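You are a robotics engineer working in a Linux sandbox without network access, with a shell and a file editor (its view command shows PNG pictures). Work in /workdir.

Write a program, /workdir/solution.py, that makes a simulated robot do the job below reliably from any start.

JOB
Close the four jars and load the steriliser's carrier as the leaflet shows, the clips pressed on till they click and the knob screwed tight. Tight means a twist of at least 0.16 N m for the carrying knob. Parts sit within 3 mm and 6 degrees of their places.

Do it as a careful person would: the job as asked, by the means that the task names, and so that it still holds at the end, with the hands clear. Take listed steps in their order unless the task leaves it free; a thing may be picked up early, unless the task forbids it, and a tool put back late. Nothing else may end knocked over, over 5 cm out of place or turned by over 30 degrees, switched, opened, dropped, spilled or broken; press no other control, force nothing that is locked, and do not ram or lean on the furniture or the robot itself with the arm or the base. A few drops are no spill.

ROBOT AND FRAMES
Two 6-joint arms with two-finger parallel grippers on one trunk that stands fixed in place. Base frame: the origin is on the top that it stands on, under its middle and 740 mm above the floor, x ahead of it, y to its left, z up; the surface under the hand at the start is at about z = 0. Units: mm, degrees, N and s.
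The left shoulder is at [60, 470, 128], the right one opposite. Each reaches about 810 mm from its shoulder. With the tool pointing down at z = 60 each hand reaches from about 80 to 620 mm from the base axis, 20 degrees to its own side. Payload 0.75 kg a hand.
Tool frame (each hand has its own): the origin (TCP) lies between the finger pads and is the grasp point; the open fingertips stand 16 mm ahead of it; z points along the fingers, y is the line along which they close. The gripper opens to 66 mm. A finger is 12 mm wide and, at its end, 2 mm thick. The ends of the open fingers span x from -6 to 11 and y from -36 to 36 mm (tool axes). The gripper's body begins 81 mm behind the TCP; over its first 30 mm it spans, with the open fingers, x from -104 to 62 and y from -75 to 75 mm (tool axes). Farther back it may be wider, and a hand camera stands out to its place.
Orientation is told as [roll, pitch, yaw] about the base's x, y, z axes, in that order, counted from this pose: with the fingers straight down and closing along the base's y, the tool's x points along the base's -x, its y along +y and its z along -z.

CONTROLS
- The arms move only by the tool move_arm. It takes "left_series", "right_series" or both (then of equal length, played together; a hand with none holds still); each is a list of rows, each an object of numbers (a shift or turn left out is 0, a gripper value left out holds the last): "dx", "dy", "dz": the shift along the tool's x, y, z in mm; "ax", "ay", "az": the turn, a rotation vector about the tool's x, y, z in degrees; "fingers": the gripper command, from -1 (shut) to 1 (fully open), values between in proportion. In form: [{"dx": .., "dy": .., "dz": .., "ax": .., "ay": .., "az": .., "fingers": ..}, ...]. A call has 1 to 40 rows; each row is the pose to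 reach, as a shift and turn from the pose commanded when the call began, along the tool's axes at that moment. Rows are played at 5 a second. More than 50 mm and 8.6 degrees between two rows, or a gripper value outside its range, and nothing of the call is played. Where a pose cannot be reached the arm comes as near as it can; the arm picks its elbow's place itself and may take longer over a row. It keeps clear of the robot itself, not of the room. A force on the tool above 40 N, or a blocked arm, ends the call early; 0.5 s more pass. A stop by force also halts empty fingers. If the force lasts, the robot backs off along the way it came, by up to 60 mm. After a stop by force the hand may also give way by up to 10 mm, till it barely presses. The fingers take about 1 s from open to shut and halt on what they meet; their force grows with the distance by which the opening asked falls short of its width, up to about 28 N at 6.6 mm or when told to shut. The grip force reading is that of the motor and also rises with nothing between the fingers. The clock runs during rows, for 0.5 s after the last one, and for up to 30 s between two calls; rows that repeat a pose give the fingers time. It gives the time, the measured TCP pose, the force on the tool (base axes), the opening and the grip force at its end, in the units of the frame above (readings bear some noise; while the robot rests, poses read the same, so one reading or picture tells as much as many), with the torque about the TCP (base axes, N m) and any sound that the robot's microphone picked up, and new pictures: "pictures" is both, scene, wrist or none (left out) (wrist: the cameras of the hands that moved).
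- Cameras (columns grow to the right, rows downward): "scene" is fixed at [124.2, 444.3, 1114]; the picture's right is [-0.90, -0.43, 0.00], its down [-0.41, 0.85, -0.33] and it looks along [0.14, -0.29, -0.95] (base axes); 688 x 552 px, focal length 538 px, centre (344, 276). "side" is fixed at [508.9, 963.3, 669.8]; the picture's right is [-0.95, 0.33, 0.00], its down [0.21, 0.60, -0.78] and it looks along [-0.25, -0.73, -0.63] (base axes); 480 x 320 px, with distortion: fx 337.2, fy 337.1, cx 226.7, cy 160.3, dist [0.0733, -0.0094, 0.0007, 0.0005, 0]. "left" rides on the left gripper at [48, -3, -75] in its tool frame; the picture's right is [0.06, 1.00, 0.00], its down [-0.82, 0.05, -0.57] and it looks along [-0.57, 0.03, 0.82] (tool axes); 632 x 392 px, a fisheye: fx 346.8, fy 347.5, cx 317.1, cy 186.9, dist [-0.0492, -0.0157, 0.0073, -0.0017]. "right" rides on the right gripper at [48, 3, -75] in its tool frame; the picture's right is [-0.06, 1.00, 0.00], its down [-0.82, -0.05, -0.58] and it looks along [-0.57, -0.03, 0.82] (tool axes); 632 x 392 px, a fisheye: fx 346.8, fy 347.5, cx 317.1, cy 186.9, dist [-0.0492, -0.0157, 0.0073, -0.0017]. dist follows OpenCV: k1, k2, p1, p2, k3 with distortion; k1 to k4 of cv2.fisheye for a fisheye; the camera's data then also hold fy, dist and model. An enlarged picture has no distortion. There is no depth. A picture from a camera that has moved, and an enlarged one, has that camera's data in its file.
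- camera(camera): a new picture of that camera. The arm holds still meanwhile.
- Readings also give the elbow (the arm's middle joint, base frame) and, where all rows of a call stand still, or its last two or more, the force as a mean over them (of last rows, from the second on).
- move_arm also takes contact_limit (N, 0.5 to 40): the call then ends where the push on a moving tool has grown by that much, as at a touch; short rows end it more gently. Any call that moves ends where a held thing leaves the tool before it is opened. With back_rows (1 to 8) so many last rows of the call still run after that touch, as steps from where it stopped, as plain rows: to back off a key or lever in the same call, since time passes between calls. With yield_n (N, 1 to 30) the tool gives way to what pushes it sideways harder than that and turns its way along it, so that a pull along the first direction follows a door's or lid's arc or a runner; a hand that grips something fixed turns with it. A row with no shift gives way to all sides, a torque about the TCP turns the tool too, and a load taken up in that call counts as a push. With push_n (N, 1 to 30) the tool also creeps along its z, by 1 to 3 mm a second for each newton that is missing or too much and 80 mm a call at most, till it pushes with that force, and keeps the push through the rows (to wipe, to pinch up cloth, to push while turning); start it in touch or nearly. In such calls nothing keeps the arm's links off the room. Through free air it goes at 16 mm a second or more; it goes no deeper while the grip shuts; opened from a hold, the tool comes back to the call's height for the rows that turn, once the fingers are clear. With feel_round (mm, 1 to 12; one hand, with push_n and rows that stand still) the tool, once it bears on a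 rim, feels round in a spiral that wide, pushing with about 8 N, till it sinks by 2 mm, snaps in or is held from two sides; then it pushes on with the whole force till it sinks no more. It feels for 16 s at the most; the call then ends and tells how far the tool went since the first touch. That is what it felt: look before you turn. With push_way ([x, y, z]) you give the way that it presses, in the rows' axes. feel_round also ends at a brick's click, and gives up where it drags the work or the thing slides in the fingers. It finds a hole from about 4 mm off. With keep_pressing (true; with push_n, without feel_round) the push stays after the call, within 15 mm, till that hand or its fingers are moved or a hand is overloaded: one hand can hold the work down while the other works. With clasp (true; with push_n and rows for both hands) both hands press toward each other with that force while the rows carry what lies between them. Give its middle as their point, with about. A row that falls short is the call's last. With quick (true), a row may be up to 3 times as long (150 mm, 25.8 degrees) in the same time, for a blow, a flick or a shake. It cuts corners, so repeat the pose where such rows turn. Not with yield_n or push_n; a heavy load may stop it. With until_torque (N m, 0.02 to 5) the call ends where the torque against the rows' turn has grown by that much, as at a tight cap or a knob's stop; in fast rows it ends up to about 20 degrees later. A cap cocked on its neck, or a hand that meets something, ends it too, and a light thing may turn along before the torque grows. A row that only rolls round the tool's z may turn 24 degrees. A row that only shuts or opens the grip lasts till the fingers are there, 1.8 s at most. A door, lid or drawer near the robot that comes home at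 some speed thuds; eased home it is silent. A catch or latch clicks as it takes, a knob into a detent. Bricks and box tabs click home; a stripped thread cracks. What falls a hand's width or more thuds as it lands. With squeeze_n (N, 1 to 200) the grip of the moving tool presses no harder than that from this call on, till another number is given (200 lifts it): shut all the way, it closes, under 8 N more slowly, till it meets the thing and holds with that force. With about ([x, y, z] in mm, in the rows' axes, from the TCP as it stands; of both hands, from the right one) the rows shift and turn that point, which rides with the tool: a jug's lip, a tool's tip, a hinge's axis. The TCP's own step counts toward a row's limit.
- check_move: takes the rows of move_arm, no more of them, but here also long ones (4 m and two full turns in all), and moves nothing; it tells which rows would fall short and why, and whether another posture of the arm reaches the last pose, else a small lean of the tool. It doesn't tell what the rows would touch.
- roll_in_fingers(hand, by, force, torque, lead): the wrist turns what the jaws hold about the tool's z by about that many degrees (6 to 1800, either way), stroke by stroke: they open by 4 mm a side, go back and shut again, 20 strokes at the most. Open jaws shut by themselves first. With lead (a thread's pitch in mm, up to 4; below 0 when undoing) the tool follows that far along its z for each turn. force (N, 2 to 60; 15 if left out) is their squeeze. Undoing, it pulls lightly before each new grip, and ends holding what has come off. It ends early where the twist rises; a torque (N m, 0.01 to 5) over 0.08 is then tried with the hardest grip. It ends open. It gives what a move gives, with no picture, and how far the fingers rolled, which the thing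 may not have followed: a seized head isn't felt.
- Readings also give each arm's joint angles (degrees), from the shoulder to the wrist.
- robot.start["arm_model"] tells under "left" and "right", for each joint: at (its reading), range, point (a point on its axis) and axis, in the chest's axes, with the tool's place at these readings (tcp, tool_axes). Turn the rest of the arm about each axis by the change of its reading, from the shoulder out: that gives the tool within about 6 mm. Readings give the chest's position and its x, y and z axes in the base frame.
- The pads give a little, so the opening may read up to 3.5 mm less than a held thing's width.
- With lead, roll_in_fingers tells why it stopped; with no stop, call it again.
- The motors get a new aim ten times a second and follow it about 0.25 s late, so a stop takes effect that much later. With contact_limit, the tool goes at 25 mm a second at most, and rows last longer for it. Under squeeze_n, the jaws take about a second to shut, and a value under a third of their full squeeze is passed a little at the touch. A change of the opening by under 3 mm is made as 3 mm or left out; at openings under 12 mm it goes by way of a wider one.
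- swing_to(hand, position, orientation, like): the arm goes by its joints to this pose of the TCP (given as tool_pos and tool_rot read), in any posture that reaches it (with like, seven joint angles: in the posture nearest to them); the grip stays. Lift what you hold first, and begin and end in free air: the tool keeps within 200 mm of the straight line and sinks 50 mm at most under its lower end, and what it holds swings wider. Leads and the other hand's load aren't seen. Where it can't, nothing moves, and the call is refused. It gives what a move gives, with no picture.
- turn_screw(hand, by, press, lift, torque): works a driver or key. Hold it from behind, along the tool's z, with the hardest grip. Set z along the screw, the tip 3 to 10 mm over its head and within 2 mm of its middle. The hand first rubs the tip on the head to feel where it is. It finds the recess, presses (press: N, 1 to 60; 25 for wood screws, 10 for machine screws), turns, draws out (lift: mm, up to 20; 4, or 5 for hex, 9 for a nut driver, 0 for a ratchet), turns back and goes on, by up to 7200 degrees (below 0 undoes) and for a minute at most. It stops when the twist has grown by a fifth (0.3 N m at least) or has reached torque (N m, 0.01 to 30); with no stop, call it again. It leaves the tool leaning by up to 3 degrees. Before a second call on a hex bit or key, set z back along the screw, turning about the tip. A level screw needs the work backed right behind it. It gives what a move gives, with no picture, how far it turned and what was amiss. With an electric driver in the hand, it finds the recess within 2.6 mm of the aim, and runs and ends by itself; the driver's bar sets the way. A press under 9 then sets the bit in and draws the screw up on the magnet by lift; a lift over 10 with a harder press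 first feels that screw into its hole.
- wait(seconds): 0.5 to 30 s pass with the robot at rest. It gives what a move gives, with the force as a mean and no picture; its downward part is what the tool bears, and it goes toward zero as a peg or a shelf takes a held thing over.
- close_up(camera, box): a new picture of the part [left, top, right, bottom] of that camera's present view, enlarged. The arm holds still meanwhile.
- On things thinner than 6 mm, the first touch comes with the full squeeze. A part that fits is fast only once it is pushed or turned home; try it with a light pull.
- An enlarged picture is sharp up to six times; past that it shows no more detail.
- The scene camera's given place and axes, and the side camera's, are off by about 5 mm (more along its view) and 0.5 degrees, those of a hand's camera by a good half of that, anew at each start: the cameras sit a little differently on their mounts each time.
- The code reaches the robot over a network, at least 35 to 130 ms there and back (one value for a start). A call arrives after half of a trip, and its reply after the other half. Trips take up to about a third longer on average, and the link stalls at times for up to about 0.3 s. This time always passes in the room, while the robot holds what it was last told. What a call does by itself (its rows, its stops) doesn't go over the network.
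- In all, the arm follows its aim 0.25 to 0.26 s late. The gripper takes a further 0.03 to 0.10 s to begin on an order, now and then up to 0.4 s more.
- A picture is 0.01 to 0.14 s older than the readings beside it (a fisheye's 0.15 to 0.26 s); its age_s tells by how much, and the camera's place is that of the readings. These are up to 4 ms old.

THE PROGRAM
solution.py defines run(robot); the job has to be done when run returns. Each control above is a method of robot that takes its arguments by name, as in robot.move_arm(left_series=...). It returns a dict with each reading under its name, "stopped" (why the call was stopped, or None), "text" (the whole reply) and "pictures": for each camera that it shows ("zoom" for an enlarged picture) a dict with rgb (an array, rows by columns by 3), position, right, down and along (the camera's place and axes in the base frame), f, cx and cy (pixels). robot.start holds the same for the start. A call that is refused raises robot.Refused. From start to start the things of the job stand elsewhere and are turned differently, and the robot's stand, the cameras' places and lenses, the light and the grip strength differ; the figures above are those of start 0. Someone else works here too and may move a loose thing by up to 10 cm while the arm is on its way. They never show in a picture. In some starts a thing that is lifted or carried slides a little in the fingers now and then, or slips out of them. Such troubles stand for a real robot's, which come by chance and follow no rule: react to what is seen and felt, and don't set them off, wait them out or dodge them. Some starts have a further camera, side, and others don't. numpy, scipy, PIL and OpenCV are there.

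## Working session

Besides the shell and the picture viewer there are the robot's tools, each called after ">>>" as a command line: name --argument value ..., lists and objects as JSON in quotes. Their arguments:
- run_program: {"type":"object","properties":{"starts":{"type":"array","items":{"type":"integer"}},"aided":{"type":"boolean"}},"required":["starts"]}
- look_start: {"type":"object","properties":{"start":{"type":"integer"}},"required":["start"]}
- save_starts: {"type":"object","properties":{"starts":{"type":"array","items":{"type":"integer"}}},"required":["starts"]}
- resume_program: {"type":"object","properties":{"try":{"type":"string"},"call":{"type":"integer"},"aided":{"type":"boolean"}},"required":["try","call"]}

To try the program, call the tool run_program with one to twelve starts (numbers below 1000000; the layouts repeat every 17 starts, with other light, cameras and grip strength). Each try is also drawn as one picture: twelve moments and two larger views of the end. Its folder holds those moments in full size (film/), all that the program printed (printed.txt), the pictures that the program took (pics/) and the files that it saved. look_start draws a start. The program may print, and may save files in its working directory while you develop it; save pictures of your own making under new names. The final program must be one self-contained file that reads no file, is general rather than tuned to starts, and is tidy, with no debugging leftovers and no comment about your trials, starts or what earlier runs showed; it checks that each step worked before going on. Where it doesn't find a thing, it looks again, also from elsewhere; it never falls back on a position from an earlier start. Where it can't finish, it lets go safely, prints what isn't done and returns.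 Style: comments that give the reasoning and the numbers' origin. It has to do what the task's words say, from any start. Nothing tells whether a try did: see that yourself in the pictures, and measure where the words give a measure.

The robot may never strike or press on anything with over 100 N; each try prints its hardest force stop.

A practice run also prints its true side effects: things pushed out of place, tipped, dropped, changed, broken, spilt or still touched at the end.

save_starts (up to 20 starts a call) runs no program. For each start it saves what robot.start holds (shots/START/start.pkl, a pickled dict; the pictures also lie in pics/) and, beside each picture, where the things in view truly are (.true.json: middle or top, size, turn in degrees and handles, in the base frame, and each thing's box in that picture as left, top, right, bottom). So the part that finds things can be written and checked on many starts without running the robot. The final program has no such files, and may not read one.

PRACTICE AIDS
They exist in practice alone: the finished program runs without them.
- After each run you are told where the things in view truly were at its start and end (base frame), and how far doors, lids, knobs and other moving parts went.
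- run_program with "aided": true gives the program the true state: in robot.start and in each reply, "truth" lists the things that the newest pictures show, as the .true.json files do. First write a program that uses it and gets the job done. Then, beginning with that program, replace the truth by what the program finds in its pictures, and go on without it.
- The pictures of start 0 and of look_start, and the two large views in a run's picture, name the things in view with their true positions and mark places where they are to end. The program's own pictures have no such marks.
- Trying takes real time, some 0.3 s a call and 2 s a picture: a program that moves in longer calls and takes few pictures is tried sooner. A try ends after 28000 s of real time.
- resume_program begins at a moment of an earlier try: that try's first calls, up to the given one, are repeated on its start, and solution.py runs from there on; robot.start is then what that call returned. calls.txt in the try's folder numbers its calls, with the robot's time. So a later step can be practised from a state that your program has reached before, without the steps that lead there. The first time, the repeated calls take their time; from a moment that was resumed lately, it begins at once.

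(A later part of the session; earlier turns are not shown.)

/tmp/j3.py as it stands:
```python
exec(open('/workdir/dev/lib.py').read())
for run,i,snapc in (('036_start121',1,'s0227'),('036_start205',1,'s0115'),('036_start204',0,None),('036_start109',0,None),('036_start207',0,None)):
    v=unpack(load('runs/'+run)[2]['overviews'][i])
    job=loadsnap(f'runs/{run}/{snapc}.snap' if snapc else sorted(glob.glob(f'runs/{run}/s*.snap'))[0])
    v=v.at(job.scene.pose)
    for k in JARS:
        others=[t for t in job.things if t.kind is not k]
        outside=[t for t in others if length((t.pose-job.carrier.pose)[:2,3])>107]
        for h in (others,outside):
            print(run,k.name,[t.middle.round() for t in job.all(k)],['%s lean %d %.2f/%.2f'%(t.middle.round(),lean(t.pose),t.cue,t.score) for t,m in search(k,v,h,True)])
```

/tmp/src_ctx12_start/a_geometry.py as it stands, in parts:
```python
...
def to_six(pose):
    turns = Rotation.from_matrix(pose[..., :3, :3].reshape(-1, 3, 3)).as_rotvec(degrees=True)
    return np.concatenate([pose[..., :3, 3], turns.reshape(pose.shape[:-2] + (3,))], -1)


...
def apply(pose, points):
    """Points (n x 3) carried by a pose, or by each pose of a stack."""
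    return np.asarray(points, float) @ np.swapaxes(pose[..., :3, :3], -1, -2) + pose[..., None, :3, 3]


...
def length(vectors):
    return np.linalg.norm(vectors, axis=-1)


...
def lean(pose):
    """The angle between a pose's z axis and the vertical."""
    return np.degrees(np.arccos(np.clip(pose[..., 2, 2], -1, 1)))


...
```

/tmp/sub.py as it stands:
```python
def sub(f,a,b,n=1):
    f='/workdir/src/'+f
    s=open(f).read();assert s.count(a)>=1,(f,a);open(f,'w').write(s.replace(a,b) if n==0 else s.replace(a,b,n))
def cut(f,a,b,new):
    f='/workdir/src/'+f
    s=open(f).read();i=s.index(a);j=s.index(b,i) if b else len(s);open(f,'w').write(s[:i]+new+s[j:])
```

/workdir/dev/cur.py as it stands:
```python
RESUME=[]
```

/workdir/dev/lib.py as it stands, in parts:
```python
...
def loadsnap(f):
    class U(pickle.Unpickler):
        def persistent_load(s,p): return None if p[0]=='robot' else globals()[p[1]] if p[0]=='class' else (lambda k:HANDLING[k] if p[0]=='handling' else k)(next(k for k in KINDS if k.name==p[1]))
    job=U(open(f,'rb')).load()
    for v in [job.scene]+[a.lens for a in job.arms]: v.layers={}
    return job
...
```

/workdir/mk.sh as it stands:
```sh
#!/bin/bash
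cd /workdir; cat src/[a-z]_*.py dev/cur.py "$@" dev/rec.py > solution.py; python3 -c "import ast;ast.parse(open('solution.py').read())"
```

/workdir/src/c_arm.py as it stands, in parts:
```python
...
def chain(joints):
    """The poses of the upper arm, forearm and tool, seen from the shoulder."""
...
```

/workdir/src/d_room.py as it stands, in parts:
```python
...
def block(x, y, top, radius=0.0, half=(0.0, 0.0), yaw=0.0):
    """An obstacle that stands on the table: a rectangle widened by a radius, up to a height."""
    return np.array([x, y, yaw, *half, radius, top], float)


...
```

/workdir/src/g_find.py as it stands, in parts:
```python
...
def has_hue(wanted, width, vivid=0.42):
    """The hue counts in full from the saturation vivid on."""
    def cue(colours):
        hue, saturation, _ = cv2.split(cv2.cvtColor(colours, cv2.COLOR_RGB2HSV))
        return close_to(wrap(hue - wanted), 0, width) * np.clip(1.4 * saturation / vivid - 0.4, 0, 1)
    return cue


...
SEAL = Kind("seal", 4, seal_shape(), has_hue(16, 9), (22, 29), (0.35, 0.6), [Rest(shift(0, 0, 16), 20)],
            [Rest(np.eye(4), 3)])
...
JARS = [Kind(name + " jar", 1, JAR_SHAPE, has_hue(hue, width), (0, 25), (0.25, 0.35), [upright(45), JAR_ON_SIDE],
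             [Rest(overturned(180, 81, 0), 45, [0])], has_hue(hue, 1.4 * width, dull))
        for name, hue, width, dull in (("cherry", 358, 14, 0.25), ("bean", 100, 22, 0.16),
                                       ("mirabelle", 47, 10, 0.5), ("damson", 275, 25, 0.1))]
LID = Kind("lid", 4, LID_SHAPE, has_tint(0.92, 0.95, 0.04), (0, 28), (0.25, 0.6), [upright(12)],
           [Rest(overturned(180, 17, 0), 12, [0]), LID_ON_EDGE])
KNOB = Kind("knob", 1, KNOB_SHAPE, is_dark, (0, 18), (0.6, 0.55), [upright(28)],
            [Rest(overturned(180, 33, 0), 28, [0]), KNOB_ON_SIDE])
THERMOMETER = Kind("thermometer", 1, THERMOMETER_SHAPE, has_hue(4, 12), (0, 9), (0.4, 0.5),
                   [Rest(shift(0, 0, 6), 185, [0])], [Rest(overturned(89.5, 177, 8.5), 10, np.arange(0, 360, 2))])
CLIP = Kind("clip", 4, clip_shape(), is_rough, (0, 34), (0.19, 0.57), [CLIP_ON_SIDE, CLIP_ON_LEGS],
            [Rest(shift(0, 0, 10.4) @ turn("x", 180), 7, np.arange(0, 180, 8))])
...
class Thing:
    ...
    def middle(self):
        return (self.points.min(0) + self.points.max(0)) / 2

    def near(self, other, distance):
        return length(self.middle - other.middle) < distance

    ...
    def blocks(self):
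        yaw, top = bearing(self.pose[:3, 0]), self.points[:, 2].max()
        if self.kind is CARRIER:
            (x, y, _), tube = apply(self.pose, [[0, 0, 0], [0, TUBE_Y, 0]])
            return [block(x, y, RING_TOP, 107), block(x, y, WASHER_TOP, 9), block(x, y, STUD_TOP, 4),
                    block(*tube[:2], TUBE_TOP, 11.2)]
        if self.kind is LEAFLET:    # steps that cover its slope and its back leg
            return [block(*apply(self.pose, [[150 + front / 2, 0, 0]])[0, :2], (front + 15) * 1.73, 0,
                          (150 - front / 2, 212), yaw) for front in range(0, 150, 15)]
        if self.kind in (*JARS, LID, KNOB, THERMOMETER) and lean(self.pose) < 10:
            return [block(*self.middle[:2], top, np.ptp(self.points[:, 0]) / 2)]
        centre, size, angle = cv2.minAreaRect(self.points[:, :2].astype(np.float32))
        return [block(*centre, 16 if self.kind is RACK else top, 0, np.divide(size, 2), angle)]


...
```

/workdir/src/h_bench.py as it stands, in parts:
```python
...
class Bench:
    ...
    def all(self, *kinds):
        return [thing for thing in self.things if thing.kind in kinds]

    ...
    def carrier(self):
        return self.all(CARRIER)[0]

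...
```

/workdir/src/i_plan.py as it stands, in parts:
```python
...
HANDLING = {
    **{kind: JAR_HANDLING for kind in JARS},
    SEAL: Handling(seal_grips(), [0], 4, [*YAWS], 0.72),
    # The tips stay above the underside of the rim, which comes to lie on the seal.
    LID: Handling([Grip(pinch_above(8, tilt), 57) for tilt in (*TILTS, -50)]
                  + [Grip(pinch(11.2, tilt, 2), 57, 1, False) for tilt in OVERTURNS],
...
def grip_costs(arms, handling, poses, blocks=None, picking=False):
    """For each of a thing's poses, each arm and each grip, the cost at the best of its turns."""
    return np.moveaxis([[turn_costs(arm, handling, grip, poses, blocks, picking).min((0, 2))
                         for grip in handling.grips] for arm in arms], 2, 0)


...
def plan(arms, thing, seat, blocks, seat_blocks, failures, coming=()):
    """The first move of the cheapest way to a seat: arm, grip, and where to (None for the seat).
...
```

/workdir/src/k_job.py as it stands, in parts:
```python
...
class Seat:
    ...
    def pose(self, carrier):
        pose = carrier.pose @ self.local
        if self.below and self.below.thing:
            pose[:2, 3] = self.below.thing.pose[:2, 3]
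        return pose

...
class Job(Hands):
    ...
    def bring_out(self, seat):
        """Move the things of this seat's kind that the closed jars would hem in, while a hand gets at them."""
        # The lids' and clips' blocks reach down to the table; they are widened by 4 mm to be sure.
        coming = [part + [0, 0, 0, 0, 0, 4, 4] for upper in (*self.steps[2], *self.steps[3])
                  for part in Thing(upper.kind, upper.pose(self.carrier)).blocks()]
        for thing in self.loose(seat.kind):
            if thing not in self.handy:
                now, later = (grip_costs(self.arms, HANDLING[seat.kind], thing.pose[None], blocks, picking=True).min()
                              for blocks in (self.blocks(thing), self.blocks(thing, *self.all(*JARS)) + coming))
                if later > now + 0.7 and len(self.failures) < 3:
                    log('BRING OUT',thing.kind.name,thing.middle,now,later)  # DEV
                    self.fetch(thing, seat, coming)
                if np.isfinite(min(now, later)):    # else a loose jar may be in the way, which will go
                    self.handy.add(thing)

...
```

```bash
cd /workdir && python3 - <<'E'
exec(open('/workdir/dev/sub.py').read())
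f='g_find.py'
sub(f,'has_hue(hue, 1.4 * width, dull)','has_hue(hue, width, dull)')
sub(f,'("mirabelle", 47, 10, 0.5), ("damson", 275, 25, 0.1)','("mirabelle", 47, 10, 0.4), ("damson", 282, 25, 0.1)')
E
python3 /tmp/j3.py | grep -E "mira|damson" | cut -c1-200| uniq; grep -nE "clip" runs/036_start204/out.txt | grep -vE "in hand|truth" | cut -c1-220 | sed -n 1,60p | grep -vE "measure clip.*score 0.[6-9]" | head -50
```

```text
036_start121 mirabelle jar [array([352.,  -1.,  51.])] []
036_start121 mirabelle jar [array([352.,  -1.,  51.])] ['[352.   1.  39.] lean 0 0.84/0.67']
036_start121 damson jar [array([244., 210., 149.])] ['[221. 127.  29.] lean 87 0.54/0.72']
036_start205 mirabelle jar [array([272., 522.,  39.])] []
036_start205 damson jar [array([491., 414.,  39.])] ['[490. 414.  39.] lean 0 0.61/0.67', '[ -49. -296.   39.] lean 0 0.26/0.11']
036_start204 mirabelle jar [array([482., 609.,  39.])] ['[482. 609.  39.] lean 0 0.68/0.56']
036_start204 damson jar [array([565.,  95.,  39.])] ['[566.  95.  39.] lean 0 0.60/0.47']
036_start109 mirabelle jar [array([462., 522.,  39.])] ['[462. 522.  39.] lean 0 0.72/0.74']
036_start109 damson jar [array([587.,  38.,  39.])] ['[587.  38.  39.] lean 0 0.71/0.69']
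036_start207 mirabelle jar [array([373., 596.,  39.])] ['[373. 596.  39.] lean 0 0.65/0.72']
036_start207 damson jar [array([417., 497.,  39.])] ['[417. 497.  39.] lean 0 0.57/0.64']
13:[22]   found clip ['[ 660. -214.    7.] 0.38/0.80', '[ 323. -225.    7.] 0.33/0.77', '[567.   6.   7.] 0.37/0.75', '[ 547. -236.    7.] 0.35/0.73']
89:[96] clip [ 667.43 -215.8     7.     70.84   66.63   66.55]
90:[96] clip [ 316.51 -226.47    7.     70.39  -67.38  -67.5 ]
91:[96] clip [559.31  -2.8    7.    85.37 -33.63 -33.68]
92:[96] clip [ 542.71 -226.64    7.     19.04 -117.2  -117.37]
469:[780] LET GO clip [-0.42  0.52  1.74] 0.08510519598232236 0.523494443123513
478:[790] PLACED clip [ 0. -0.  0.] 0.0 0.0 t 1175.9
511:[854] LET GO clip [ 0.76 -0.35  1.16] 0.02094175019698241 0.7557840940179178
525:[871] PLACED clip [-0.  0.  0.] 0.0 0.0 t 1285.0
527:[871] TROUBLE the clip cannot be brought to its place from where it seems to be ['                      ~~~~^^^^^^^^^^^^^^^^^^^^^^^^^^^^^^^^^^^^^^^^^^^^^^^^^^^^^^^^', '                           ^^^^^^^^^^^^^^^^^^^^^
528:[876] look_around [567.33   5.72   0.  ] ['clip']
529:[878]   found clip ['[568.   5.   7.] 0.36/0.74']
530:[884] EXAMINE clip [567.87   5.35   6.99] {0} [] score 0.62 [558.89  -2.54   6.73  85.04 -33.77 -34.08] 89.70853403685886
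532:[884] EXAMINE clip [567.87   5.35   6.99] {0} [14, 30] score 0.62 [558.89  -2.54   6.73  85.04 -33.77 -34.08] 89.70853403685886
534:[884] TROUBLE the clip cannot be brought to its place from where it seems to be ['                      ~~~~^^^^^^^^^^^^^^^^^^^^^^^^^^^^^^^^^^^^^^^^^^^^^^^^^^^^^^^^', '                           ^^^^^^^^^^^^^^^^^^^^^
535:[885] look_around [566.96   5.93   0.  ] ['clip']
536:[887]   found clip ['[568.   5.   7.] 0.37/0.75']
537:[893] EXAMINE clip [567.93   5.24   6.99] {0} [] score 0.62 [559.06  -2.6    6.28  84.98 -33.85 -34.09] 89.68833659698096
539:[893] EXAMINE clip [567.93   5.24   6.99] {0} [14, 30] score 0.62 [559.03  -2.58   6.32  84.97 -33.85 -34.1 ] 89.66853980362193
541:[893] TROUBLE the clip cannot be brought to its place from where it seems to be ['                      ~~~~^^^^^^^^^^^^^^^^^^^^^^^^^^^^^^^^^^^^^^^^^^^^^^^^^^^^^^^^', '                           ^^^^^^^^^^^^^^^^^^^^^
542:[894] look_around [567.11   5.87   0.  ] ['clip']
543:[896]   found clip ['[568.   5.   7.] 0.36/0.77']
544:[902] EXAMINE clip [567.91   5.47   7.  ] {0} [] score 0.62 [559.07  -2.27   6.4   85.18 -33.79 -34.09] 89.84096918630344
546:[902] EXAMINE clip [567.91   5.47   7.  ] {0} [14, 30] score 0.62 [559.16  -2.35   6.28  85.   -33.79 -34.09] 89.67978656769418
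548:[902] TROUBLE the clip cannot be brought to its place from where it seems to be ['                      ~~~~^^^^^^^^^^^^^^^^^^^^^^^^^^^^^^^^^^^^^^^^^^^^^^^^^^^^^^^^', '                           ^^^^^^^^^^^^^^^^^^^^^
549:[903] look_around [567.23   6.12   0.  ] ['clip']
550:[905]   found clip ['[568.   5.   7.] 0.38/0.73']
551:[905]   found clip ['[568.   5.   7.] 0.38/0.73', '[462. 101.   7.] 0.48/0.49', '[264.  -7.   7.] 0.27/0.50', '[432. -33.  17.] 0.25/0.47']
552:[911] EXAMINE clip [461.81 101.     7.  ] {0, np.float64(103.83451458907456), np.float64(89.96080442474285), np.float64(26.0), np.float64(92.83548361358659)} [] score 0.26 [441.31 128.58  14.66   2.21 124.85 125.41] 
554:[911] EXAMINE clip [461.81 101.     7.  ] {0, np.float64(103.83451458907456), np.float64(89.96080442474285), np.float64(26.0), np.float64(92.83548361358659)} [14, 30] score 0.30 [ 490.47  107.87   35.07  -96.95 -125.
556:[927]   found clip ['[ 660. -214.    7.] 0.38/0.80', '[567.   6.   7.] 0.37/0.77']
557:[927]   found clip ['[ 660. -214.    7.] 0.38/0.80', '[567.   6.   7.] 0.37/0.77', '[369.  21.  17.] 0.59/0.63', '[466.  22.   7.] 0.63/0.51', '[337. 123.   7.] 0.30/0.52', '[434. 103.   7.] 0.21/0.48', '[476. 132.  
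558:[935] EXAMINE clip [368.91  20.7   16.89] {0, np.float64(103.87129627644333), np.float64(89.60976159923821), np.float64(26.0), np.float64(92.60798907604378)} [] score 0.26 [ 355.79   42.42  115.94  -88.38 -156.8     
560:[935] EXAMINE clip [368.91  20.7   16.89] {0, np.float64(103.87129627644333), np.float64(89.60976159923821), np.float64(26.0), np.float64(92.60798907604378)} [14, 30] score 0.26 [ 355.79   42.42  115.94  -88.38 -156.
562:[940] look_around [ 120. -600.    0.] ['clip']
563:[942]   found clip []
564:[942]   found clip []
565:[946] look_around [120. 600.   0.] ['clip']
566:[948]   found clip []
567:[948]   found clip []
568:[952] look_around [ 120. -400.    0.] ['clip']
569:[954]   found clip ['[-12. 133.   7.] 0.25/0.54']
570:[964] EXAMINE clip [-12.09 133.5    7.  ] {0} [] score 0.21 [-35.81 142.76   9.59 126.89 127.44  -1.  ] 179.34550660848802
572:[964] EXAMINE clip [-12.09 133.5    7.  ] {0} [14, 30] score 0.21 [-35.81 142.76   9.59 126.89 127.44  -1.  ] 179.34550660848802
574:[964]   found clip ['[-12. 133.   7.] 0.25/0.54']
575:[966] look_around [120. 400.   0.] ['clip']
576:[968]   found clip []
577:[968]   found clip []
578:[973] look_around [ 540. -600.    0.] ['clip']
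579:[975]   found clip []
```

```bash
cd /workdir && cat > /tmp/t1.py <<'E'
exec(open('/workdir/dev/lib.py').read())
for sn in ('s0096','s0871'):
    job=loadsnap(f'runs/036_start204/{sn}.snap')
    t=min(job.all(CLIP),key=lambda t:length(t.middle-[567,6,7]));H=HANDLING[CLIP]
    print(to_six(t.pose),job.carrier.pose[:2,3],[(x.kind.name,x.middle.round()) for x in job.things if x.near(t,200)])
    for w in (0,4,8):
      coming = [part + [0, 0, 0, 0, 0, w, w] for upper in (*job.steps[2], *job.steps[3]) for part in Thing(upper.kind, upper.pose(job.carrier)).blocks()]
      for B in (job.blocks(t),job.blocks(t,*job.all(*JARS))+coming):
        c=grip_costs(job.arms,H,t.pose[None],B,picking=True)[0]
        print(sn,w,[(int(a),int(g),round(float(c[a,g]),2)) for a,g in np.argwhere(np.isfinite(c))])
for i,g in enumerate(H.grips): print(i,round(180-float(lean(t.pose@g.pose))),g.width,end='; ')
E
python3 /tmp/t1.py
```

```text
[559.31  -2.8    7.    85.37 -33.63 -33.68] [385.14  64.58] [('stand', array([ 585., -136.,   23.])), ('lid', array([563., 203.,   9.])), ('thermometer', array([ 585., -136.,   98.])), ('clip', array([567.,   6.,   7.])), ('damson jar', array([565.,  95.,  39.]))]
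s0096 0 [(1, 4, 1.29), (1, 5, 1.42), (1, 6, 0.38), (1, 7, 0.75)]
s0096 0 [(1, 6, 0.72), (1, 7, 0.78)]
s0096 4 [(1, 4, 1.29), (1, 5, 1.42), (1, 6, 0.38), (1, 7, 0.75)]
s0096 4 [(1, 6, 0.85), (1, 7, 0.91)]
s0096 8 [(1, 4, 1.29), (1, 5, 1.42), (1, 6, 0.38), (1, 7, 0.75)]
s0096 8 []
[559.31  -2.8    7.    85.37 -33.63 -33.68] [385.23  64.88] [('stand', array([ 585., -136.,   23.])), ('seal', array([431.,  16.,  92.])), ('seal', array([436., 111.,  91.])), ('cherry jar', array([434., 110.,  51.])), ('lid', array([430.,  18.,  96.])), ('lid', array([435., 109.,  95.])), ('thermometer', array([ 585., -136.,   98.])), ('clip', array([430.,  18.,  97.])), ('clip', array([567.,   6.,   7.])), ('bean jar', array([430.,  17.,  51.]))]
s0871 0 []
s0871 0 []
s0871 4 []
s0871 4 []
s0871 8 []
s0871 8 []
0 90 26.2; 1 90 26.2; 2 70 26.2; 3 70 26.2; 4 45 26.2; 5 45 26.2; 6 30 26.2; 7 30 26.2; 8 90 14; 9 90 14; 10 90 14; 11 90 14; 12 90 14; 13 90 14; 14 90 14; 15 0 10.4; 16 15 10.4; 17 15 10.4; 18 30 10.4; 19 30 10.4; 20 42 10.4; 21 45 10.4; 22 0 10.4; 23 15 10.4; 24 15 10.4; 25 30 10.4; 26 30 10.4; 27 42 10.4; 28 45 10.4; 29 30 3.5; 30 42 3.5; 31 52 3.5; 32 30 3.5; 33 42 3.5; 34 52 3.5; 35 30 3.5; 36 42 3.5; 37 52 3.5; 38 30 3.5; 39 42 3.5; 40 52 3.5; 
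```

```bash
cd /workdir && python3 - <<'E'
exec(open('/workdir/dev/sub.py').read())
f='g_find.py'
sub(f,'''        if self.kind in (*JARS, LID, KNOB, THERMOMETER) and lean(self.pose) < 10:''','''        if self.kind is SEAL and lean(self.pose) < 10:
            ring, tab = apply(self.pose, [[0, 0, 0], [34, 0, 0]])
            return [block(*ring[:2], top, 28.6), block(*tab[:2], top, 7)]
        if self.kind in (*JARS, LID, KNOB, THERMOMETER) and lean(self.pose) < 10:''')
f='k_job.py'
sub(f,'''        # The lids' and clips' blocks reach down to the table; they are widened by 4 mm to be sure.
        coming = [part + [0, 0, 0, 0, 0, 4, 4] for upper in (*self.steps[2], *self.steps[3])
''','''        # The jars have 2 mm of play, and what only the scene camera has seen is known to about 4 mm.
        coming = [part + [0, 0, 0, 0, 0, 6, 4] for upper in itertools.chain(*self.steps[:4])
''')
sub(f,'later > now + 0.7','later > now + 0.5')
E
sed -i 's/(\*job.steps\[2\], \*job.steps\[3\])/itertools.chain(*job.steps[:4])/; s/for w in (0,4,8)/for w in (0,6)/' /tmp/t1.py; python3 /tmp/t1.py | grep ^s0; cat > /tmp/t2.py <<'E'
exec(open('/workdir/dev/lib.py').read())
for run in sorted(glob.glob('runs/03[3-6]_*')):
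    sn=sorted(glob.glob(run+'/s*.snap'))
    if not sn or int(sn[0][-9:-5])>200: continue
    job=loadsnap(sn[0]);job.handy=set();print(run)
    def fetch(thing,seat,coming=()):
        t0=time.time();here,there=job.blocks(thing),job.blocks(thing,*seat.stack)
        plan(job.arms,thing,seat.pose(job.carrier),here,there,[],coming);print(time.time()-t0)
    job.fetch=fetch
    for step in job.steps[1:-1]: job.bring_out(step[0])
    print(len(job.handy),[(t.kind.name,t.middle.round()) for t in job.things if t.kind in (SEAL,LID,CLIP,KNOB) and t not in job.handy])
E
python3 /tmp/t2.py
```

```text
s0096 0 [(1, 4, 1.29), (1, 5, 1.42), (1, 6, 0.38), (1, 7, 0.75)]
s0096 0 []
s0096 6 [(1, 4, 1.29), (1, 5, 1.42), (1, 6, 0.38), (1, 7, 0.75)]
s0096 6 []
s0871 0 []
s0871 0 []
s0871 6 []
s0871 6 []
runs/033_start103Traceback (most recent call last):
  File "/tmp/t2.py", line 10, in <module>
    for step in job.steps[1:-1]: job.bring_out(step[0])
                                 ~~~~~~~~~~~~~^^^^^^^^^
  File "<string>", line 2323, in bring_out
  File "<string>", line 1405, in blocks
AttributeError: 'Job' object has no attribute 'unsafe'
```

```bash
cd /workdir && sed -i 's/03\[3-6\]_/03[56]_/' /tmp/t2.py && python3 /tmp/t2.py; ./mk.sh
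```

```text
runs/035_start107
13 []
runs/035_start109
13 []
runs/035_start121
BRING OUT clip [589.83 -39.73   7.02] 0.3549786356756496 inf
plan [('left', 4, 45, [110.0, 120.0]), ('left', 11, 30, [444.0, 2.0])] 4.24
1.502120018005371
13 []
runs/035_start123
13 []
runs/036_start109
13 []
runs/036_start121
BRING OUT clip [589.83 -39.73   7.02] 0.35424121879146175 inf
plan [('left', 4, 45, [110.0, 120.0]), ('left', 11, 30, [444.0, 2.0])] 4.24
1.420781135559082
13 []
runs/036_start123
13 []
runs/036_start204
BRING OUT clip [567.33   5.72   7.  ] 0.38228757340172304 inf
plan [('right', 7, 60, [110.0, 200.0]), ('left', 8, 0, [433.0, 110.0])] 3.88
1.4369399547576904
13 []
runs/036_start205
13 []
runs/036_start207
13 []
```

>>> run_program --starts '[221,223,225,227,229,230,231,232,234,235]' --aided true

```text
start 221: the program ran to its end; ended at 1789 s after 1171 calls; force stops 0; side effects: none; picture: runs/037_start221/film.png
truly, at the start (base frame, mm): jar carrier middle [374.0, 45.0, 74.0], turned -92.0 degrees; cherry jar middle [193.0, 301.0, 41.0], turned -99.0 degrees; rubber seal middle [223.0, -137.0, 18.0], turned 178.0 degrees; glass lid middle [552.0, 182.0, 9.0], turned 3.0 degrees; bean jar middle [488.0, 333.0, 41.0], turned 152.0 degrees; rubber seal middle [220.0, -221.0, 18.0], turned 178.0 degrees; glass lid middle [178.0, 41.0, 9.0], turned 155.0 degrees; mirabelle jar middle [474.0, 588.0, 41.0], turned 169.0 degrees; rubber seal middle [217.0, -305.0, 18.0], turned 178.0 degrees; glass lid middle [425.0, 451.0, 9.0], turned 24.0 degrees; damson jar middle [554.0, 74.0, 41.0], turned 128.0 degrees; rubber seal middle [214.0, -389.0, 18.0], turned 178.0 degrees; glass lid middle [209.0, 419.0, 9.0], turned 134.0 degrees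; preserving thermometer middle [573.0, -157.0, 98.0], turned -92.0 degrees; spring clip middle [649.0, -237.0, 7.0], turned 86.0 degrees; spring clip middle [551.0, -19.0, 7.0], turned -44.0 degrees
truly, at the end (base frame, mm): jar carrier middle [374.0, 45.0, 74.0], turned -92.0 degrees; cherry jar middle [423.0, 90.0, 53.0], turned -34.0 degrees; rubber seal middle [427.0, 94.0, 92.0], turned 43.0 degrees; glass lid middle [326.0, 0.0, 95.0], turned -75.0 degrees; bean jar middle [419.0, -4.0, 53.0], turned -94.0 degrees; rubber seal middle [334.0, 90.0, 92.0], turned -47.0 degrees; glass lid middle [420.0, -4.0, 95.0], turned 93.0 degrees; mirabelle jar middle [330.0, 94.0, 53.0], turned 108.0 degrees; rubber seal middle [423.0, -9.0, 92.0], turned -47.0 degrees; glass lid middle [329.0, 95.0, 95.0], turned -23.0 degrees; damson jar middle [326.0, 1.0, 53.0], turned 167.0 degrees; rubber seal middle [330.0, 4.0, 92.0], turned 45.0 degrees; glass lid middle [424.0, 91.0, 95.0], turned 131.0 degrees; preserving thermometer middle [462.0, 42.0, 104.0], turned -96.0 degrees; spring clip middle [423.0, 90.0, 99.0], turned -92.0 degrees; spring clip middle [330.0, 94.0, 99.0], turned -92.0 degrees
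The jars are closed and the carrier is loaded.

start 223: the program ran to its end; ended at 3601 s after 1504 calls; force stops 0; side effects: none; picture: runs/037_start223/film.png
truly, at the start (base frame, mm): jar carrier middle [395.0, -51.0, 74.0], turned -89.0 degrees; cherry jar middle [403.0, 212.0, 41.0], turned -27.0 degrees; rubber seal middle [283.0, -239.0, 18.0], turned -180.0 degrees; glass lid middle [330.0, 115.0, 9.0], turned 75.0 degrees; bean jar middle [203.0, -9.0, 41.0], turned 116.0 degrees; rubber seal middle [284.0, -323.0, 18.0], turned -180.0 degrees; glass lid middle [172.0, 246.0, 9.0], turned -145.0 degrees; mirabelle jar middle [400.0, 389.0, 41.0], turned -34.0 degrees; rubber seal middle [284.0, -407.0, 18.0], turned -180.0 degrees; glass lid middle [527.0, 275.0, 9.0], turned -50.0 degrees; damson jar middle [267.0, 240.0, 41.0], turned 66.0 degrees; rubber seal middle [285.0, -491.0, 18.0], turned -180.0 degrees; glass lid middle [208.0, 424.0, 9.0], turned 13.0 degrees; preserving thermometer middle [509.0, -226.0, 98.0], turned -105.0 degrees; spring clip middle [581.0, -42.0, 7.0], turned -123.0 degrees; spring clip middle [387.0, -320.0, 7.0], turned 153.0 degrees
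truly, at the end (base frame, mm): jar carrier middle [395.0, -51.0, 74.0], turned -89.0 degrees; cherry jar middle [440.0, -3.0, 53.0], turned -171.0 degrees; rubber seal middle [354.0, -96.0, 92.0], turned 46.0 degrees; glass lid middle [444.0, -98.0, 95.0], turned 76.0 degrees; bean jar middle [444.0, -98.0, 53.0], turned 150.0 degrees; rubber seal middle [448.0, -101.0, 92.0], turned -44.0 degrees; glass lid middle [441.0, -4.0, 95.0], turned 95.0 degrees; mirabelle jar middle [347.0, -7.0, 53.0], turned -30.0 degrees; rubber seal middle [351.0, -10.0, 92.0], turned -44.0 degrees; glass lid middle [347.0, -6.0, 95.0], turned -155.0 degrees; damson jar middle [350.0, -100.0, 53.0], turned -77.0 degrees; rubber seal middle [444.0, 0.0, 92.0], turned 49.0 degrees; glass lid middle [350.0, -100.0, 95.0], turned 179.0 degrees; preserving thermometer middle [509.0, -226.0, 98.0], turned -105.0 degrees; spring clip middle [669.0, -30.0, 7.0], turned -124.0 degrees; spring clip middle [387.0, -320.0, 7.0], turned 153.0 degrees
Trouble: the clip is not where it was
Trouble: the left arm was stopped: stopped in row 3 (left hand): the held thing left the tool; the commanded pose is now the measured one
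Trouble: the lid is not where it was
Trouble: the clip sits askew
Trouble: the cherry jar is not where it was
Trouble: the clip is not where it was
Trouble: the clip cannot be brought to its place from where it seems to be
ine 469, in send
    self.take(self.robot.move_arm(**{self.side + "_series": rows}, **options))
              ~~~~~~~~~~~~~~~~~~~^^^^^^^^^^^^^^^^^^^^^^^^^^^^^^^^^^^^^^^^^^^^
  File "solution.py", line 2657, in g
    if r.get('t',0)>3600 or _tm.process_time()>1400: raise RuntimeError('dev cap')
                                                     ^^^^^^^^^^^^^^^^^^^^^^^^^^^^^
RuntimeError: dev cap

start 225: the program ran to its end; ended at 1895 s after 1176 calls; force stops 0; side effects: none; picture: runs/037_start225/film.png
truly, at the start (base frame, mm): jar carrier middle [372.0, 97.0, 74.0], turned -96.0 degrees; cherry jar middle [141.0, 320.0, 41.0], turned -96.0 degrees; rubber seal middle [301.0, -118.0, 18.0], turned -179.0 degrees; glass lid middle [186.0, 31.0, 9.0], turned -58.0 degrees; bean jar middle [453.0, 310.0, 41.0], turned -170.0 degrees; rubber seal middle [302.0, -202.0, 18.0], turned -179.0 degrees; glass lid middle [326.0, 317.0, 9.0], turned -81.0 degrees; mirabelle jar middle [471.0, 407.0, 41.0], turned 145.0 degrees; rubber seal middle [303.0, -286.0, 18.0], turned -179.0 degrees; glass lid middle [222.0, 476.0, 9.0], turned -133.0 degrees; damson jar middle [642.0, -10.0, 41.0], turned -17.0 degrees; rubber seal middle [304.0, -370.0, 18.0], turned -179.0 degrees; glass lid middle [350.0, 433.0, 9.0], turned -136.0 degrees; preserving thermometer middle [610.0, -116.0, 98.0], turned -108.0 degrees; spring clip middle [203.0, -296.0, 7.0], turned 111.0 degrees; spring clip middle [493.0, -152.0, 7.0], turned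 17.0 degrees
truly, at the end (base frame, mm): jar carrier middle [372.0, 97.0, 74.0], turned -96.0 degrees; cherry jar middle [424.0, 137.0, 53.0], turned -10.0 degrees; rubber seal middle [427.0, 140.0, 92.0], turned 37.0 degrees; glass lid middle [331.0, 147.0, 95.0], turned -34.0 degrees; bean jar middle [413.0, 45.0, 53.0], turned 131.0 degrees; rubber seal middle [416.0, 41.0, 92.0], turned -53.0 degrees; glass lid middle [424.0, 137.0, 95.0], turned -57.0 degrees; mirabelle jar middle [331.0, 148.0, 53.0], turned 108.0 degrees; rubber seal middle [334.0, 144.0, 92.0], turned -50.0 degrees; glass lid middle [413.0, 44.0, 95.0], turned 130.0 degrees; damson jar middle [320.0, 56.0, 53.0], turned 70.0 degrees; rubber seal middle [324.0, 58.0, 92.0], turned 39.0 degrees; glass lid middle [320.0, 55.0, 95.0], turned 145.0 degrees; preserving thermometer middle [460.0, 87.0, 104.0], turned -68.0 degrees; spring clip middle [424.0, 137.0, 99.0], turned -96.0 degrees; spring clip middle [413.0, 45.0, 99.0], turned -96.0 degrees
Trouble: the cherry jar is not where it was
Trouble: the left hand has met something
The jars are closed and the carrier is loaded.

start 227: the program ran to its end; ended at 1925 s after 1203 calls; force stops 0; side effects: none; picture: runs/037_start227/film.png
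truly, at the start (base frame, mm): jar carrier middle [345.0, 53.0, 74.0], turned -91.0 degrees; cherry jar middle [299.0, 354.0, 41.0], turned -152.0 degrees; rubber seal middle [213.0, -152.0, 18.0], turned 179.0 degrees; glass lid middle [371.0, 255.0, 9.0], turned -108.0 degrees; bean jar middle [549.0, 52.0, 41.0], turned -37.0 degrees; rubber seal middle [211.0, -235.0, 18.0], turned 179.0 degrees; glass lid middle [56.0, 232.0, 9.0], turned 67.0 degrees; mirabelle jar middle [440.0, 543.0, 41.0], turned 118.0 degrees; rubber seal middle [209.0, -319.0, 18.0], turned 179.0 degrees; glass lid middle [397.0, 444.0, 9.0], turned 46.0 degrees; damson jar middle [174.0, 166.0, 41.0], turned 165.0 degrees; rubber seal middle [207.0, -403.0, 18.0], turned 179.0 degrees; glass lid middle [302.0, 503.0, 9.0], turned -166.0 degrees; preserving thermometer middle [591.0, -75.0, 98.0], turned -104.0 degrees; spring clip middle [165.0, -36.0, 7.0], turned 128.0 degrees; spring clip middle [378.0, -176.0, 7.0], turned 5.0 degrees
truly, at the end (base frame, mm): jar carrier middle [345.0, 53.0, 74.0], turned -91.0 degrees; cherry jar middle [393.0, 99.0, 53.0], turned -106.0 degrees; rubber seal middle [397.0, 102.0, 92.0], turned 45.0 degrees; glass lid middle [298.0, 101.0, 95.0], turned -123.0 degrees; bean jar middle [392.0, 5.0, 53.0], turned -14.0 degrees; rubber seal middle [302.0, 97.0, 92.0], turned -43.0 degrees; glass lid middle [298.0, 6.0, 95.0], turned 66.0 degrees; mirabelle jar middle [298.0, 101.0, 53.0], turned 61.0 degrees; rubber seal middle [396.0, 1.0, 92.0], turned -46.0 degrees; glass lid middle [393.0, 100.0, 95.0], turned 45.0 degrees; damson jar middle [298.0, 6.0, 53.0], turned 121.0 degrees; rubber seal middle [302.0, 10.0, 92.0], turned 43.0 degrees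; glass lid middle [392.0, 5.0, 95.0], turned 12.0 degrees; preserving thermometer middle [433.0, 51.0, 104.0], turned -77.0 degrees; spring clip middle [393.0, 99.0, 99.0], turned -91.0 degrees; spring clip middle [298.0, 6.0, 99.0], turned 90.0 degrees
Trouble: the right hand has met something
Trouble: the right hand has met something
Trouble: the clip sits askew
The jars are closed and the carrier is loaded.

start 229: the program ran to its end; ended at 1824 s after 1168 calls; force stops 0; side effects: none; picture: runs/037_start229/film.png
truly, at the start (base frame, mm): jar carrier middle [383.0, 57.0, 74.0], turned -91.0 degrees; cherry jar middle [469.0, 519.0, 41.0], turned -87.0 degrees; rubber seal middle [276.0, -128.0, 18.0], turned -175.0 degrees; glass lid middle [412.0, 399.0, 9.0], turned -86.0 degrees; bean jar middle [423.0, 282.0, 41.0], turned 55.0 degrees; rubber seal middle [284.0, -211.0, 18.0], turned -175.0 degrees; glass lid middle [518.0, 291.0, 9.0], turned 82.0 degrees; mirabelle jar middle [449.0, 602.0, 41.0], turned 95.0 degrees; rubber seal middle [292.0, -295.0, 18.0], turned -175.0 degrees; glass lid middle [200.0, 119.0, 9.0], turned 47.0 degrees; damson jar middle [206.0, 286.0, 41.0], turned -2.0 degrees; rubber seal middle [300.0, -379.0, 18.0], turned -175.0 degrees; glass lid middle [317.0, 529.0, 9.0], turned 64.0 degrees; preserving thermometer middle [554.0, -121.0, 98.0], turned -90.0 degrees; spring clip middle [433.0, -124.0, 7.0], turned 35.0 degrees; spring clip middle [154.0, -23.0, 7.0], turned -81.0 degrees
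truly, at the end (base frame, mm): jar carrier middle [382.0, 57.0, 74.0], turned -91.0 degrees; cherry jar middle [429.0, 103.0, 53.0], turned -91.0 degrees; rubber seal middle [340.0, 100.0, 92.0], turned -46.0 degrees; glass lid middle [337.0, 103.0, 95.0], turned -118.0 degrees; bean jar middle [427.0, 10.0, 53.0], turned -52.0 degrees; rubber seal middle [338.0, 13.0, 92.0], turned 45.0 degrees; glass lid middle [429.0, 103.0, 95.0], turned 96.0 degrees; mirabelle jar middle [336.0, 104.0, 53.0], turned -3.0 degrees; rubber seal middle [431.0, 7.0, 92.0], turned -46.0 degrees; glass lid middle [334.0, 10.0, 95.0], turned 17.0 degrees; damson jar middle [334.0, 11.0, 53.0], turned -59.0 degrees; rubber seal middle [433.0, 106.0, 92.0], turned 42.0 degrees; glass lid middle [427.0, 10.0, 95.0], turned -101.0 degrees; preserving thermometer middle [471.0, 56.0, 104.0], turned -3.0 degrees; spring clip middle [427.0, 10.0, 99.0], turned -91.0 degrees; spring clip middle [336.0, 104.0, 99.0], turned 89.0 degrees
Trouble: the left hand has met something
The jars are closed and the carrier is loaded.

start 230: the program ran to its end; ended at 1823 s after 1173 calls; force stops 0; side effects: none; picture: runs/037_start230/film.png
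truly, at the start (base frame, mm): jar carrier middle [390.0, 50.0, 74.0], turned -90.0 degrees; cherry jar middle [424.0, 514.0, 41.0], turned -162.0 degrees; rubber seal middle [197.0, -13.0, 18.0], turned 176.0 degrees; glass lid middle [312.0, 224.0, 9.0], turned -161.0 degrees; bean jar middle [148.0, 192.0, 41.0], turned -8.0 degrees; rubber seal middle [191.0, -97.0, 18.0], turned 176.0 degrees; glass lid middle [514.0, 219.0, 9.0], turned -99.0 degrees; mirabelle jar middle [518.0, 327.0, 41.0], turned 26.0 degrees; rubber seal middle [186.0, -181.0, 18.0], turned 176.0 degrees; glass lid middle [206.0, 99.0, 9.0], turned -119.0 degrees; damson jar middle [361.0, 337.0, 41.0], turned -62.0 degrees; rubber seal middle [180.0, -265.0, 18.0], turned 176.0 degrees; glass lid middle [526.0, 462.0, 9.0], turned 52.0 degrees; preserving thermometer middle [555.0, -121.0, 98.0], turned -101.0 degrees; spring clip middle [618.0, 49.0, 7.0], turned -179.0 degrees; spring clip middle [644.0, -17.0, 7.0], turned 5.0 degrees
truly, at the end (base frame, mm): jar carrier middle [390.0, 50.0, 74.0], turned -90.0 degrees; cherry jar middle [437.0, 97.0, 53.0], turned 91.0 degrees; rubber seal middle [347.0, 93.0, 92.0], turned -45.0 degrees; glass lid middle [344.0, 2.0, 95.0], turned 155.0 degrees; bean jar middle [437.0, 4.0, 53.0], turned -153.0 degrees; rubber seal middle [442.0, 100.0, 92.0], turned 44.0 degrees; glass lid middle [437.0, 96.0, 95.0], turned -68.0 degrees; mirabelle jar middle [343.0, 96.0, 53.0], turned -19.0 degrees; rubber seal middle [348.0, 6.0, 92.0], turned 45.0 degrees; glass lid middle [437.0, 4.0, 95.0], turned -120.0 degrees; damson jar middle [344.0, 3.0, 53.0], turned -138.0 degrees; rubber seal middle [440.0, 0.0, 92.0], turned -44.0 degrees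; glass lid middle [343.0, 95.0, 95.0], turned -10.0 degrees; preserving thermometer middle [478.0, 50.0, 104.0], turned -98.0 degrees; spring clip middle [343.0, 96.0, 99.0], turned 90.0 degrees; spring clip middle [437.0, 97.0, 99.0], turned -90.0 degrees
Trouble: the clip is not where it was
Trouble: the clip hangs askew
Trouble: the clip hangs askew
Trouble: the clip lies otherwise than was planned for
Trouble: the left hand has met something
The jars are closed and the carrier is loaded.

start 231: the program ran to its end; ended at 1790 s after 1156 calls; force stops 0; side effects: none; picture: runs/037_start231/film.png
truly, at the start (base frame, mm): jar carrier middle [340.0, 0.0, 74.0], turned -90.0 degrees; cherry jar middle [364.0, 403.0, 41.0], turned 56.0 degrees; rubber seal middle [243.0, -190.0, 18.0], turned 179.0 degrees; glass lid middle [162.0, 120.0, 9.0], turned 128.0 degrees; bean jar middle [141.0, 217.0, 41.0], turned 41.0 degrees; rubber seal middle [241.0, -274.0, 18.0], turned 179.0 degrees; glass lid middle [308.0, 555.0, 9.0], turned 176.0 degrees; mirabelle jar middle [479.0, 512.0, 41.0], turned 149.0 degrees; rubber seal middle [239.0, -358.0, 18.0], turned 179.0 degrees; glass lid middle [415.0, 209.0, 9.0], turned -156.0 degrees; damson jar middle [514.0, -40.0, 41.0], turned -107.0 degrees; rubber seal middle [236.0, -442.0, 18.0], turned 179.0 degrees; glass lid middle [162.0, 340.0, 9.0], turned 170.0 degrees; preserving thermometer middle [357.0, -196.0, 98.0], turned -106.0 degrees; spring clip middle [87.0, -129.0, 7.0], turned 161.0 degrees; spring clip middle [410.0, -313.0, 7.0], turned -117.0 degrees
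truly, at the end (base frame, mm): jar carrier middle [340.0, 0.0, 74.0], turned -90.0 degrees; cherry jar middle [386.0, 46.0, 53.0], turned 95.0 degrees; rubber seal middle [297.0, 43.0, 92.0], turned -46.0 degrees; glass lid middle [389.0, -46.0, 95.0], turned 141.0 degrees; bean jar middle [388.0, -47.0, 53.0], turned -105.0 degrees; rubber seal middle [392.0, -50.0, 92.0], turned -44.0 degrees; glass lid middle [387.0, 46.0, 95.0], turned 161.0 degrees; mirabelle jar middle [293.0, 46.0, 53.0], turned -140.0 degrees; rubber seal middle [298.0, -44.0, 92.0], turned 45.0 degrees; glass lid middle [294.0, 46.0, 95.0], turned 175.0 degrees; damson jar middle [294.0, -47.0, 53.0], turned -154.0 degrees; rubber seal middle [389.0, 50.0, 92.0], turned 45.0 degrees; glass lid middle [295.0, -47.0, 95.0], turned -85.0 degrees; preserving thermometer middle [428.0, 0.0, 104.0], turned -129.0 degrees; spring clip middle [294.0, 46.0, 99.0], turned 90.0 degrees; spring clip middle [388.0, -47.0, 99.0], turned -90.0 degrees
Trouble: the left arm was stopped: stopped in row 7 (left hand): the held thing left the tool; the commanded pose is now the measured one
Trouble: the mirabelle jar is not where it was
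Trouble: the mirabelle jar is not where it was
The jars are closed and the carrier is loaded.

start 232: the program ran to its end; ended at 3130 s after 1664 calls; force stops 0; side effects: carrier thermometer on the floor; carrier thermometer broken; picture: runs/037_start232/film.png
truly, at the start (base frame, mm): jar carrier middle [390.0, -50.0, 74.0], turned -90.0 degrees; cherry jar middle [284.0, 204.0, 41.0], turned 57.0 degrees; rubber seal middle [195.0, -242.0, 18.0], turned -169.0 degrees; glass lid middle [187.0, -109.0, 9.0], turned 163.0 degrees; bean jar middle [325.0, 102.0, 41.0], turned -92.0 degrees; rubber seal middle [211.0, -325.0, 18.0], turned -169.0 degrees; glass lid middle [351.0, 435.0, 9.0], turned -137.0 degrees; mirabelle jar middle [207.0, 348.0, 41.0], turned -136.0 degrees; rubber seal middle [227.0, -407.0, 18.0], turned -169.0 degrees; glass lid middle [428.0, 152.0, 9.0], turned -131.0 degrees; damson jar middle [446.0, 255.0, 41.0], turned 152.0 degrees; rubber seal middle [243.0, -490.0, 18.0], turned -169.0 degrees; glass lid middle [159.0, 46.0, 9.0], turned 54.0 degrees; preserving thermometer middle [581.0, -211.0, 98.0], turned -120.0 degrees; spring clip middle [627.0, -89.0, 7.0], turned 13.0 degrees; spring clip middle [615.0, -319.0, 7.0], turned -162.0 degrees
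truly, at the end (base frame, mm): jar carrier middle [389.0, -50.0, 74.0], turned -90.0 degrees; cherry jar middle [436.0, -4.0, 53.0], turned -166.0 degrees; rubber seal middle [346.0, -94.0, 92.0], turned 46.0 degrees; glass lid middle [344.0, -97.0, 95.0], turned 148.0 degrees; bean jar middle [437.0, -97.0, 53.0], turned -54.0 degrees; rubber seal middle [441.0, -101.0, 92.0], turned -44.0 degrees; glass lid middle [437.0, -4.0, 95.0], turned -31.0 degrees; mirabelle jar middle [342.0, -3.0, 53.0], turned -135.0 degrees; rubber seal middle [441.0, 0.0, 92.0], turned 45.0 degrees; glass lid middle [342.0, -4.0, 95.0], turned -100.0 degrees; damson jar middle [344.0, -97.0, 53.0], turned -89.0 degrees; rubber seal middle [345.0, -7.0, 92.0], turned -44.0 degrees; glass lid middle [438.0, -98.0, 95.0], turned -35.0 degrees; preserving thermometer middle [-150.0, -778.0, -732.0], turned 146.0 degrees; spring clip middle [437.0, -97.0, 99.0], turned -90.0 degrees; spring clip middle [344.0, -97.0, 99.0], turned 90.0 degrees
Trouble: the right arm was stopped: stopped in row 11 (right hand): the held thing left the tool; the commanded pose is now the measured one
Trouble: the seal is not where it was
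Trouble: the clip is not held as it should be
Trouble: the carrier is not where it was
Trouble: the carrier is not where it was
Trouble: the carrier is not where it was
Trouble: the carrier is not where it was
Trouble: the carrier is not where it was
Trouble: the carrier is not where it was
Trouble: the carrier is not where it was
Trouble: the right arm was stopped: stopped in row 10 (right hand): the held thing left the tool; the commanded pose is now the measured one
Trouble: the thermometer is not where it was
Trouble: the thermometer is not where it was
Gave up: the thermometer is not where it was
Not done: thermometer not in place (1)

start 234: the program ran to its end; ended at 1897 s after 1226 calls; force stops 0; side effects: none; picture: runs/037_start234/film.png
truly, at the start (base frame, mm): jar carrier middle [390.0, 50.0, 74.0], turned -90.0 degrees; cherry jar middle [442.0, 525.0, 41.0], turned -126.0 degrees; rubber seal middle [271.0, -117.0, 18.0], turned -177.0 degrees; glass lid middle [428.0, 320.0, 9.0], turned 131.0 degrees; bean jar middle [428.0, 223.0, 41.0], turned -35.0 degrees; rubber seal middle [274.0, -201.0, 18.0], turned -177.0 degrees; glass lid middle [202.0, 509.0, 9.0], turned -125.0 degrees; mirabelle jar middle [128.0, 240.0, 41.0], turned 91.0 degrees; rubber seal middle [278.0, -285.0, 18.0], turned -177.0 degrees; glass lid middle [301.0, 302.0, 9.0], turned 179.0 degrees; damson jar middle [426.0, 415.0, 41.0], turned -84.0 degrees; rubber seal middle [282.0, -369.0, 18.0], turned -177.0 degrees; glass lid middle [222.0, 198.0, 9.0], turned 167.0 degrees; preserving thermometer middle [396.0, -172.0, 98.0], turned -99.0 degrees; spring clip middle [650.0, -128.0, 7.0], turned -135.0 degrees; spring clip middle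 [600.0, 12.0, 7.0], turned -116.0 degrees
truly, at the end (base frame, mm): jar carrier middle [390.0, 50.0, 74.0], turned -90.0 degrees; cherry jar middle [436.0, 97.0, 53.0], turned -128.0 degrees; rubber seal middle [439.0, 100.0, 92.0], turned 45.0 degrees; glass lid middle [344.0, 96.0, 95.0], turned 86.0 degrees; bean jar middle [436.0, 4.0, 53.0], turned 152.0 degrees; rubber seal middle [348.0, 5.0, 92.0], turned 46.0 degrees; glass lid middle [436.0, 3.0, 95.0], turned 11.0 degrees; mirabelle jar middle [344.0, 96.0, 53.0], turned 102.0 degrees; rubber seal middle [440.0, -1.0, 92.0], turned -46.0 degrees; glass lid middle [436.0, 97.0, 95.0], turned -150.0 degrees; damson jar middle [344.0, 2.0, 53.0], turned -178.0 degrees; rubber seal middle [348.0, 92.0, 92.0], turned -45.0 degrees; glass lid middle [344.0, 1.0, 95.0], turned 137.0 degrees; preserving thermometer middle [478.0, 50.0, 104.0], turned -139.0 degrees; spring clip middle [344.0, 96.0, 99.0], turned 88.0 degrees; spring clip middle [436.0, 97.0, 99.0], turned 90.0 degrees
Trouble: the seal is not where it was
Trouble: the clip hangs askew
Trouble: the clip sits askew
The jars are closed and the carrier is loaded.

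start 235: the program ran to its end; ended at 2064 s after 1269 calls; force stops 0; side effects: none; picture: runs/037_start235/film.png
truly, at the start (base frame, mm): jar carrier middle [327.0, -4.0, 74.0], turned -93.0 degrees; cherry jar middle [54.0, 149.0, 41.0], turned 1.0 degrees; rubber seal middle [240.0, -174.0, 18.0], turned -180.0 degrees; glass lid middle [433.0, 244.0, 9.0], turned -58.0 degrees; bean jar middle [344.0, 197.0, 41.0], turned -10.0 degrees; rubber seal middle [240.0, -258.0, 18.0], turned -180.0 degrees; glass lid middle [269.0, 406.0, 9.0], turned -175.0 degrees; mirabelle jar middle [467.0, 470.0, 41.0], turned -119.0 degrees; rubber seal middle [240.0, -342.0, 18.0], turned -180.0 degrees; glass lid middle [83.0, 331.0, 9.0], turned -11.0 degrees; damson jar middle [316.0, 320.0, 41.0], turned 19.0 degrees; rubber seal middle [240.0, -426.0, 18.0], turned -180.0 degrees; glass lid middle [255.0, 199.0, 9.0], turned -150.0 degrees; preserving thermometer middle [347.0, -280.0, 98.0], turned -86.0 degrees; spring clip middle [597.0, -32.0, 7.0], turned 8.0 degrees; spring clip middle [73.0, -163.0, 7.0], turned -157.0 degrees
truly, at the end (base frame, mm): jar carrier middle [327.0, -4.0, 74.0], turned -93.0 degrees; cherry jar middle [374.0, 41.0, 53.0], turned -26.0 degrees; rubber seal middle [376.0, -55.0, 92.0], turned -50.0 degrees; glass lid middle [284.0, 44.0, 95.0], turned -91.0 degrees; bean jar middle [372.0, -52.0, 53.0], turned 172.0 degrees; rubber seal middle [282.0, -47.0, 92.0], turned 44.0 degrees; glass lid middle [279.0, -49.0, 95.0], turned -145.0 degrees; mirabelle jar middle [283.0, 44.0, 53.0], turned 176.0 degrees; rubber seal middle [287.0, 40.0, 92.0], turned -48.0 degrees; glass lid middle [373.0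, -51.0, 95.0], turned -148.0 degrees; damson jar middle [278.0, -49.0, 53.0], turned -131.0 degrees; rubber seal middle [378.0, 44.0, 92.0], turned 42.0 degrees; glass lid middle [375.0, 40.0, 95.0], turned 161.0 degrees; preserving thermometer middle [352.0, -277.0, 52.0], turned -72.0 degrees; spring clip middle [372.0, -52.0, 99.0], turned -92.0 degrees; spring clip middle [374.0, 41.0, 99.0], turned -93.0 degrees
Trouble: the carrier is not where it was
Trouble: the carrier is not where it was
Trouble: the carrier is not where it was
Trouble: the carrier is not where it was
Trouble: the carrier is not where it was
Trouble: the carrier is not where it was
Trouble: the carrier is not where it was
Trouble: the carrier is not where it was
Trouble: the carrier is not where it was
Trouble: the carrier is not where it was
Gave up: the carrier is not where it was
Not done: thermometer not in place (1)
```

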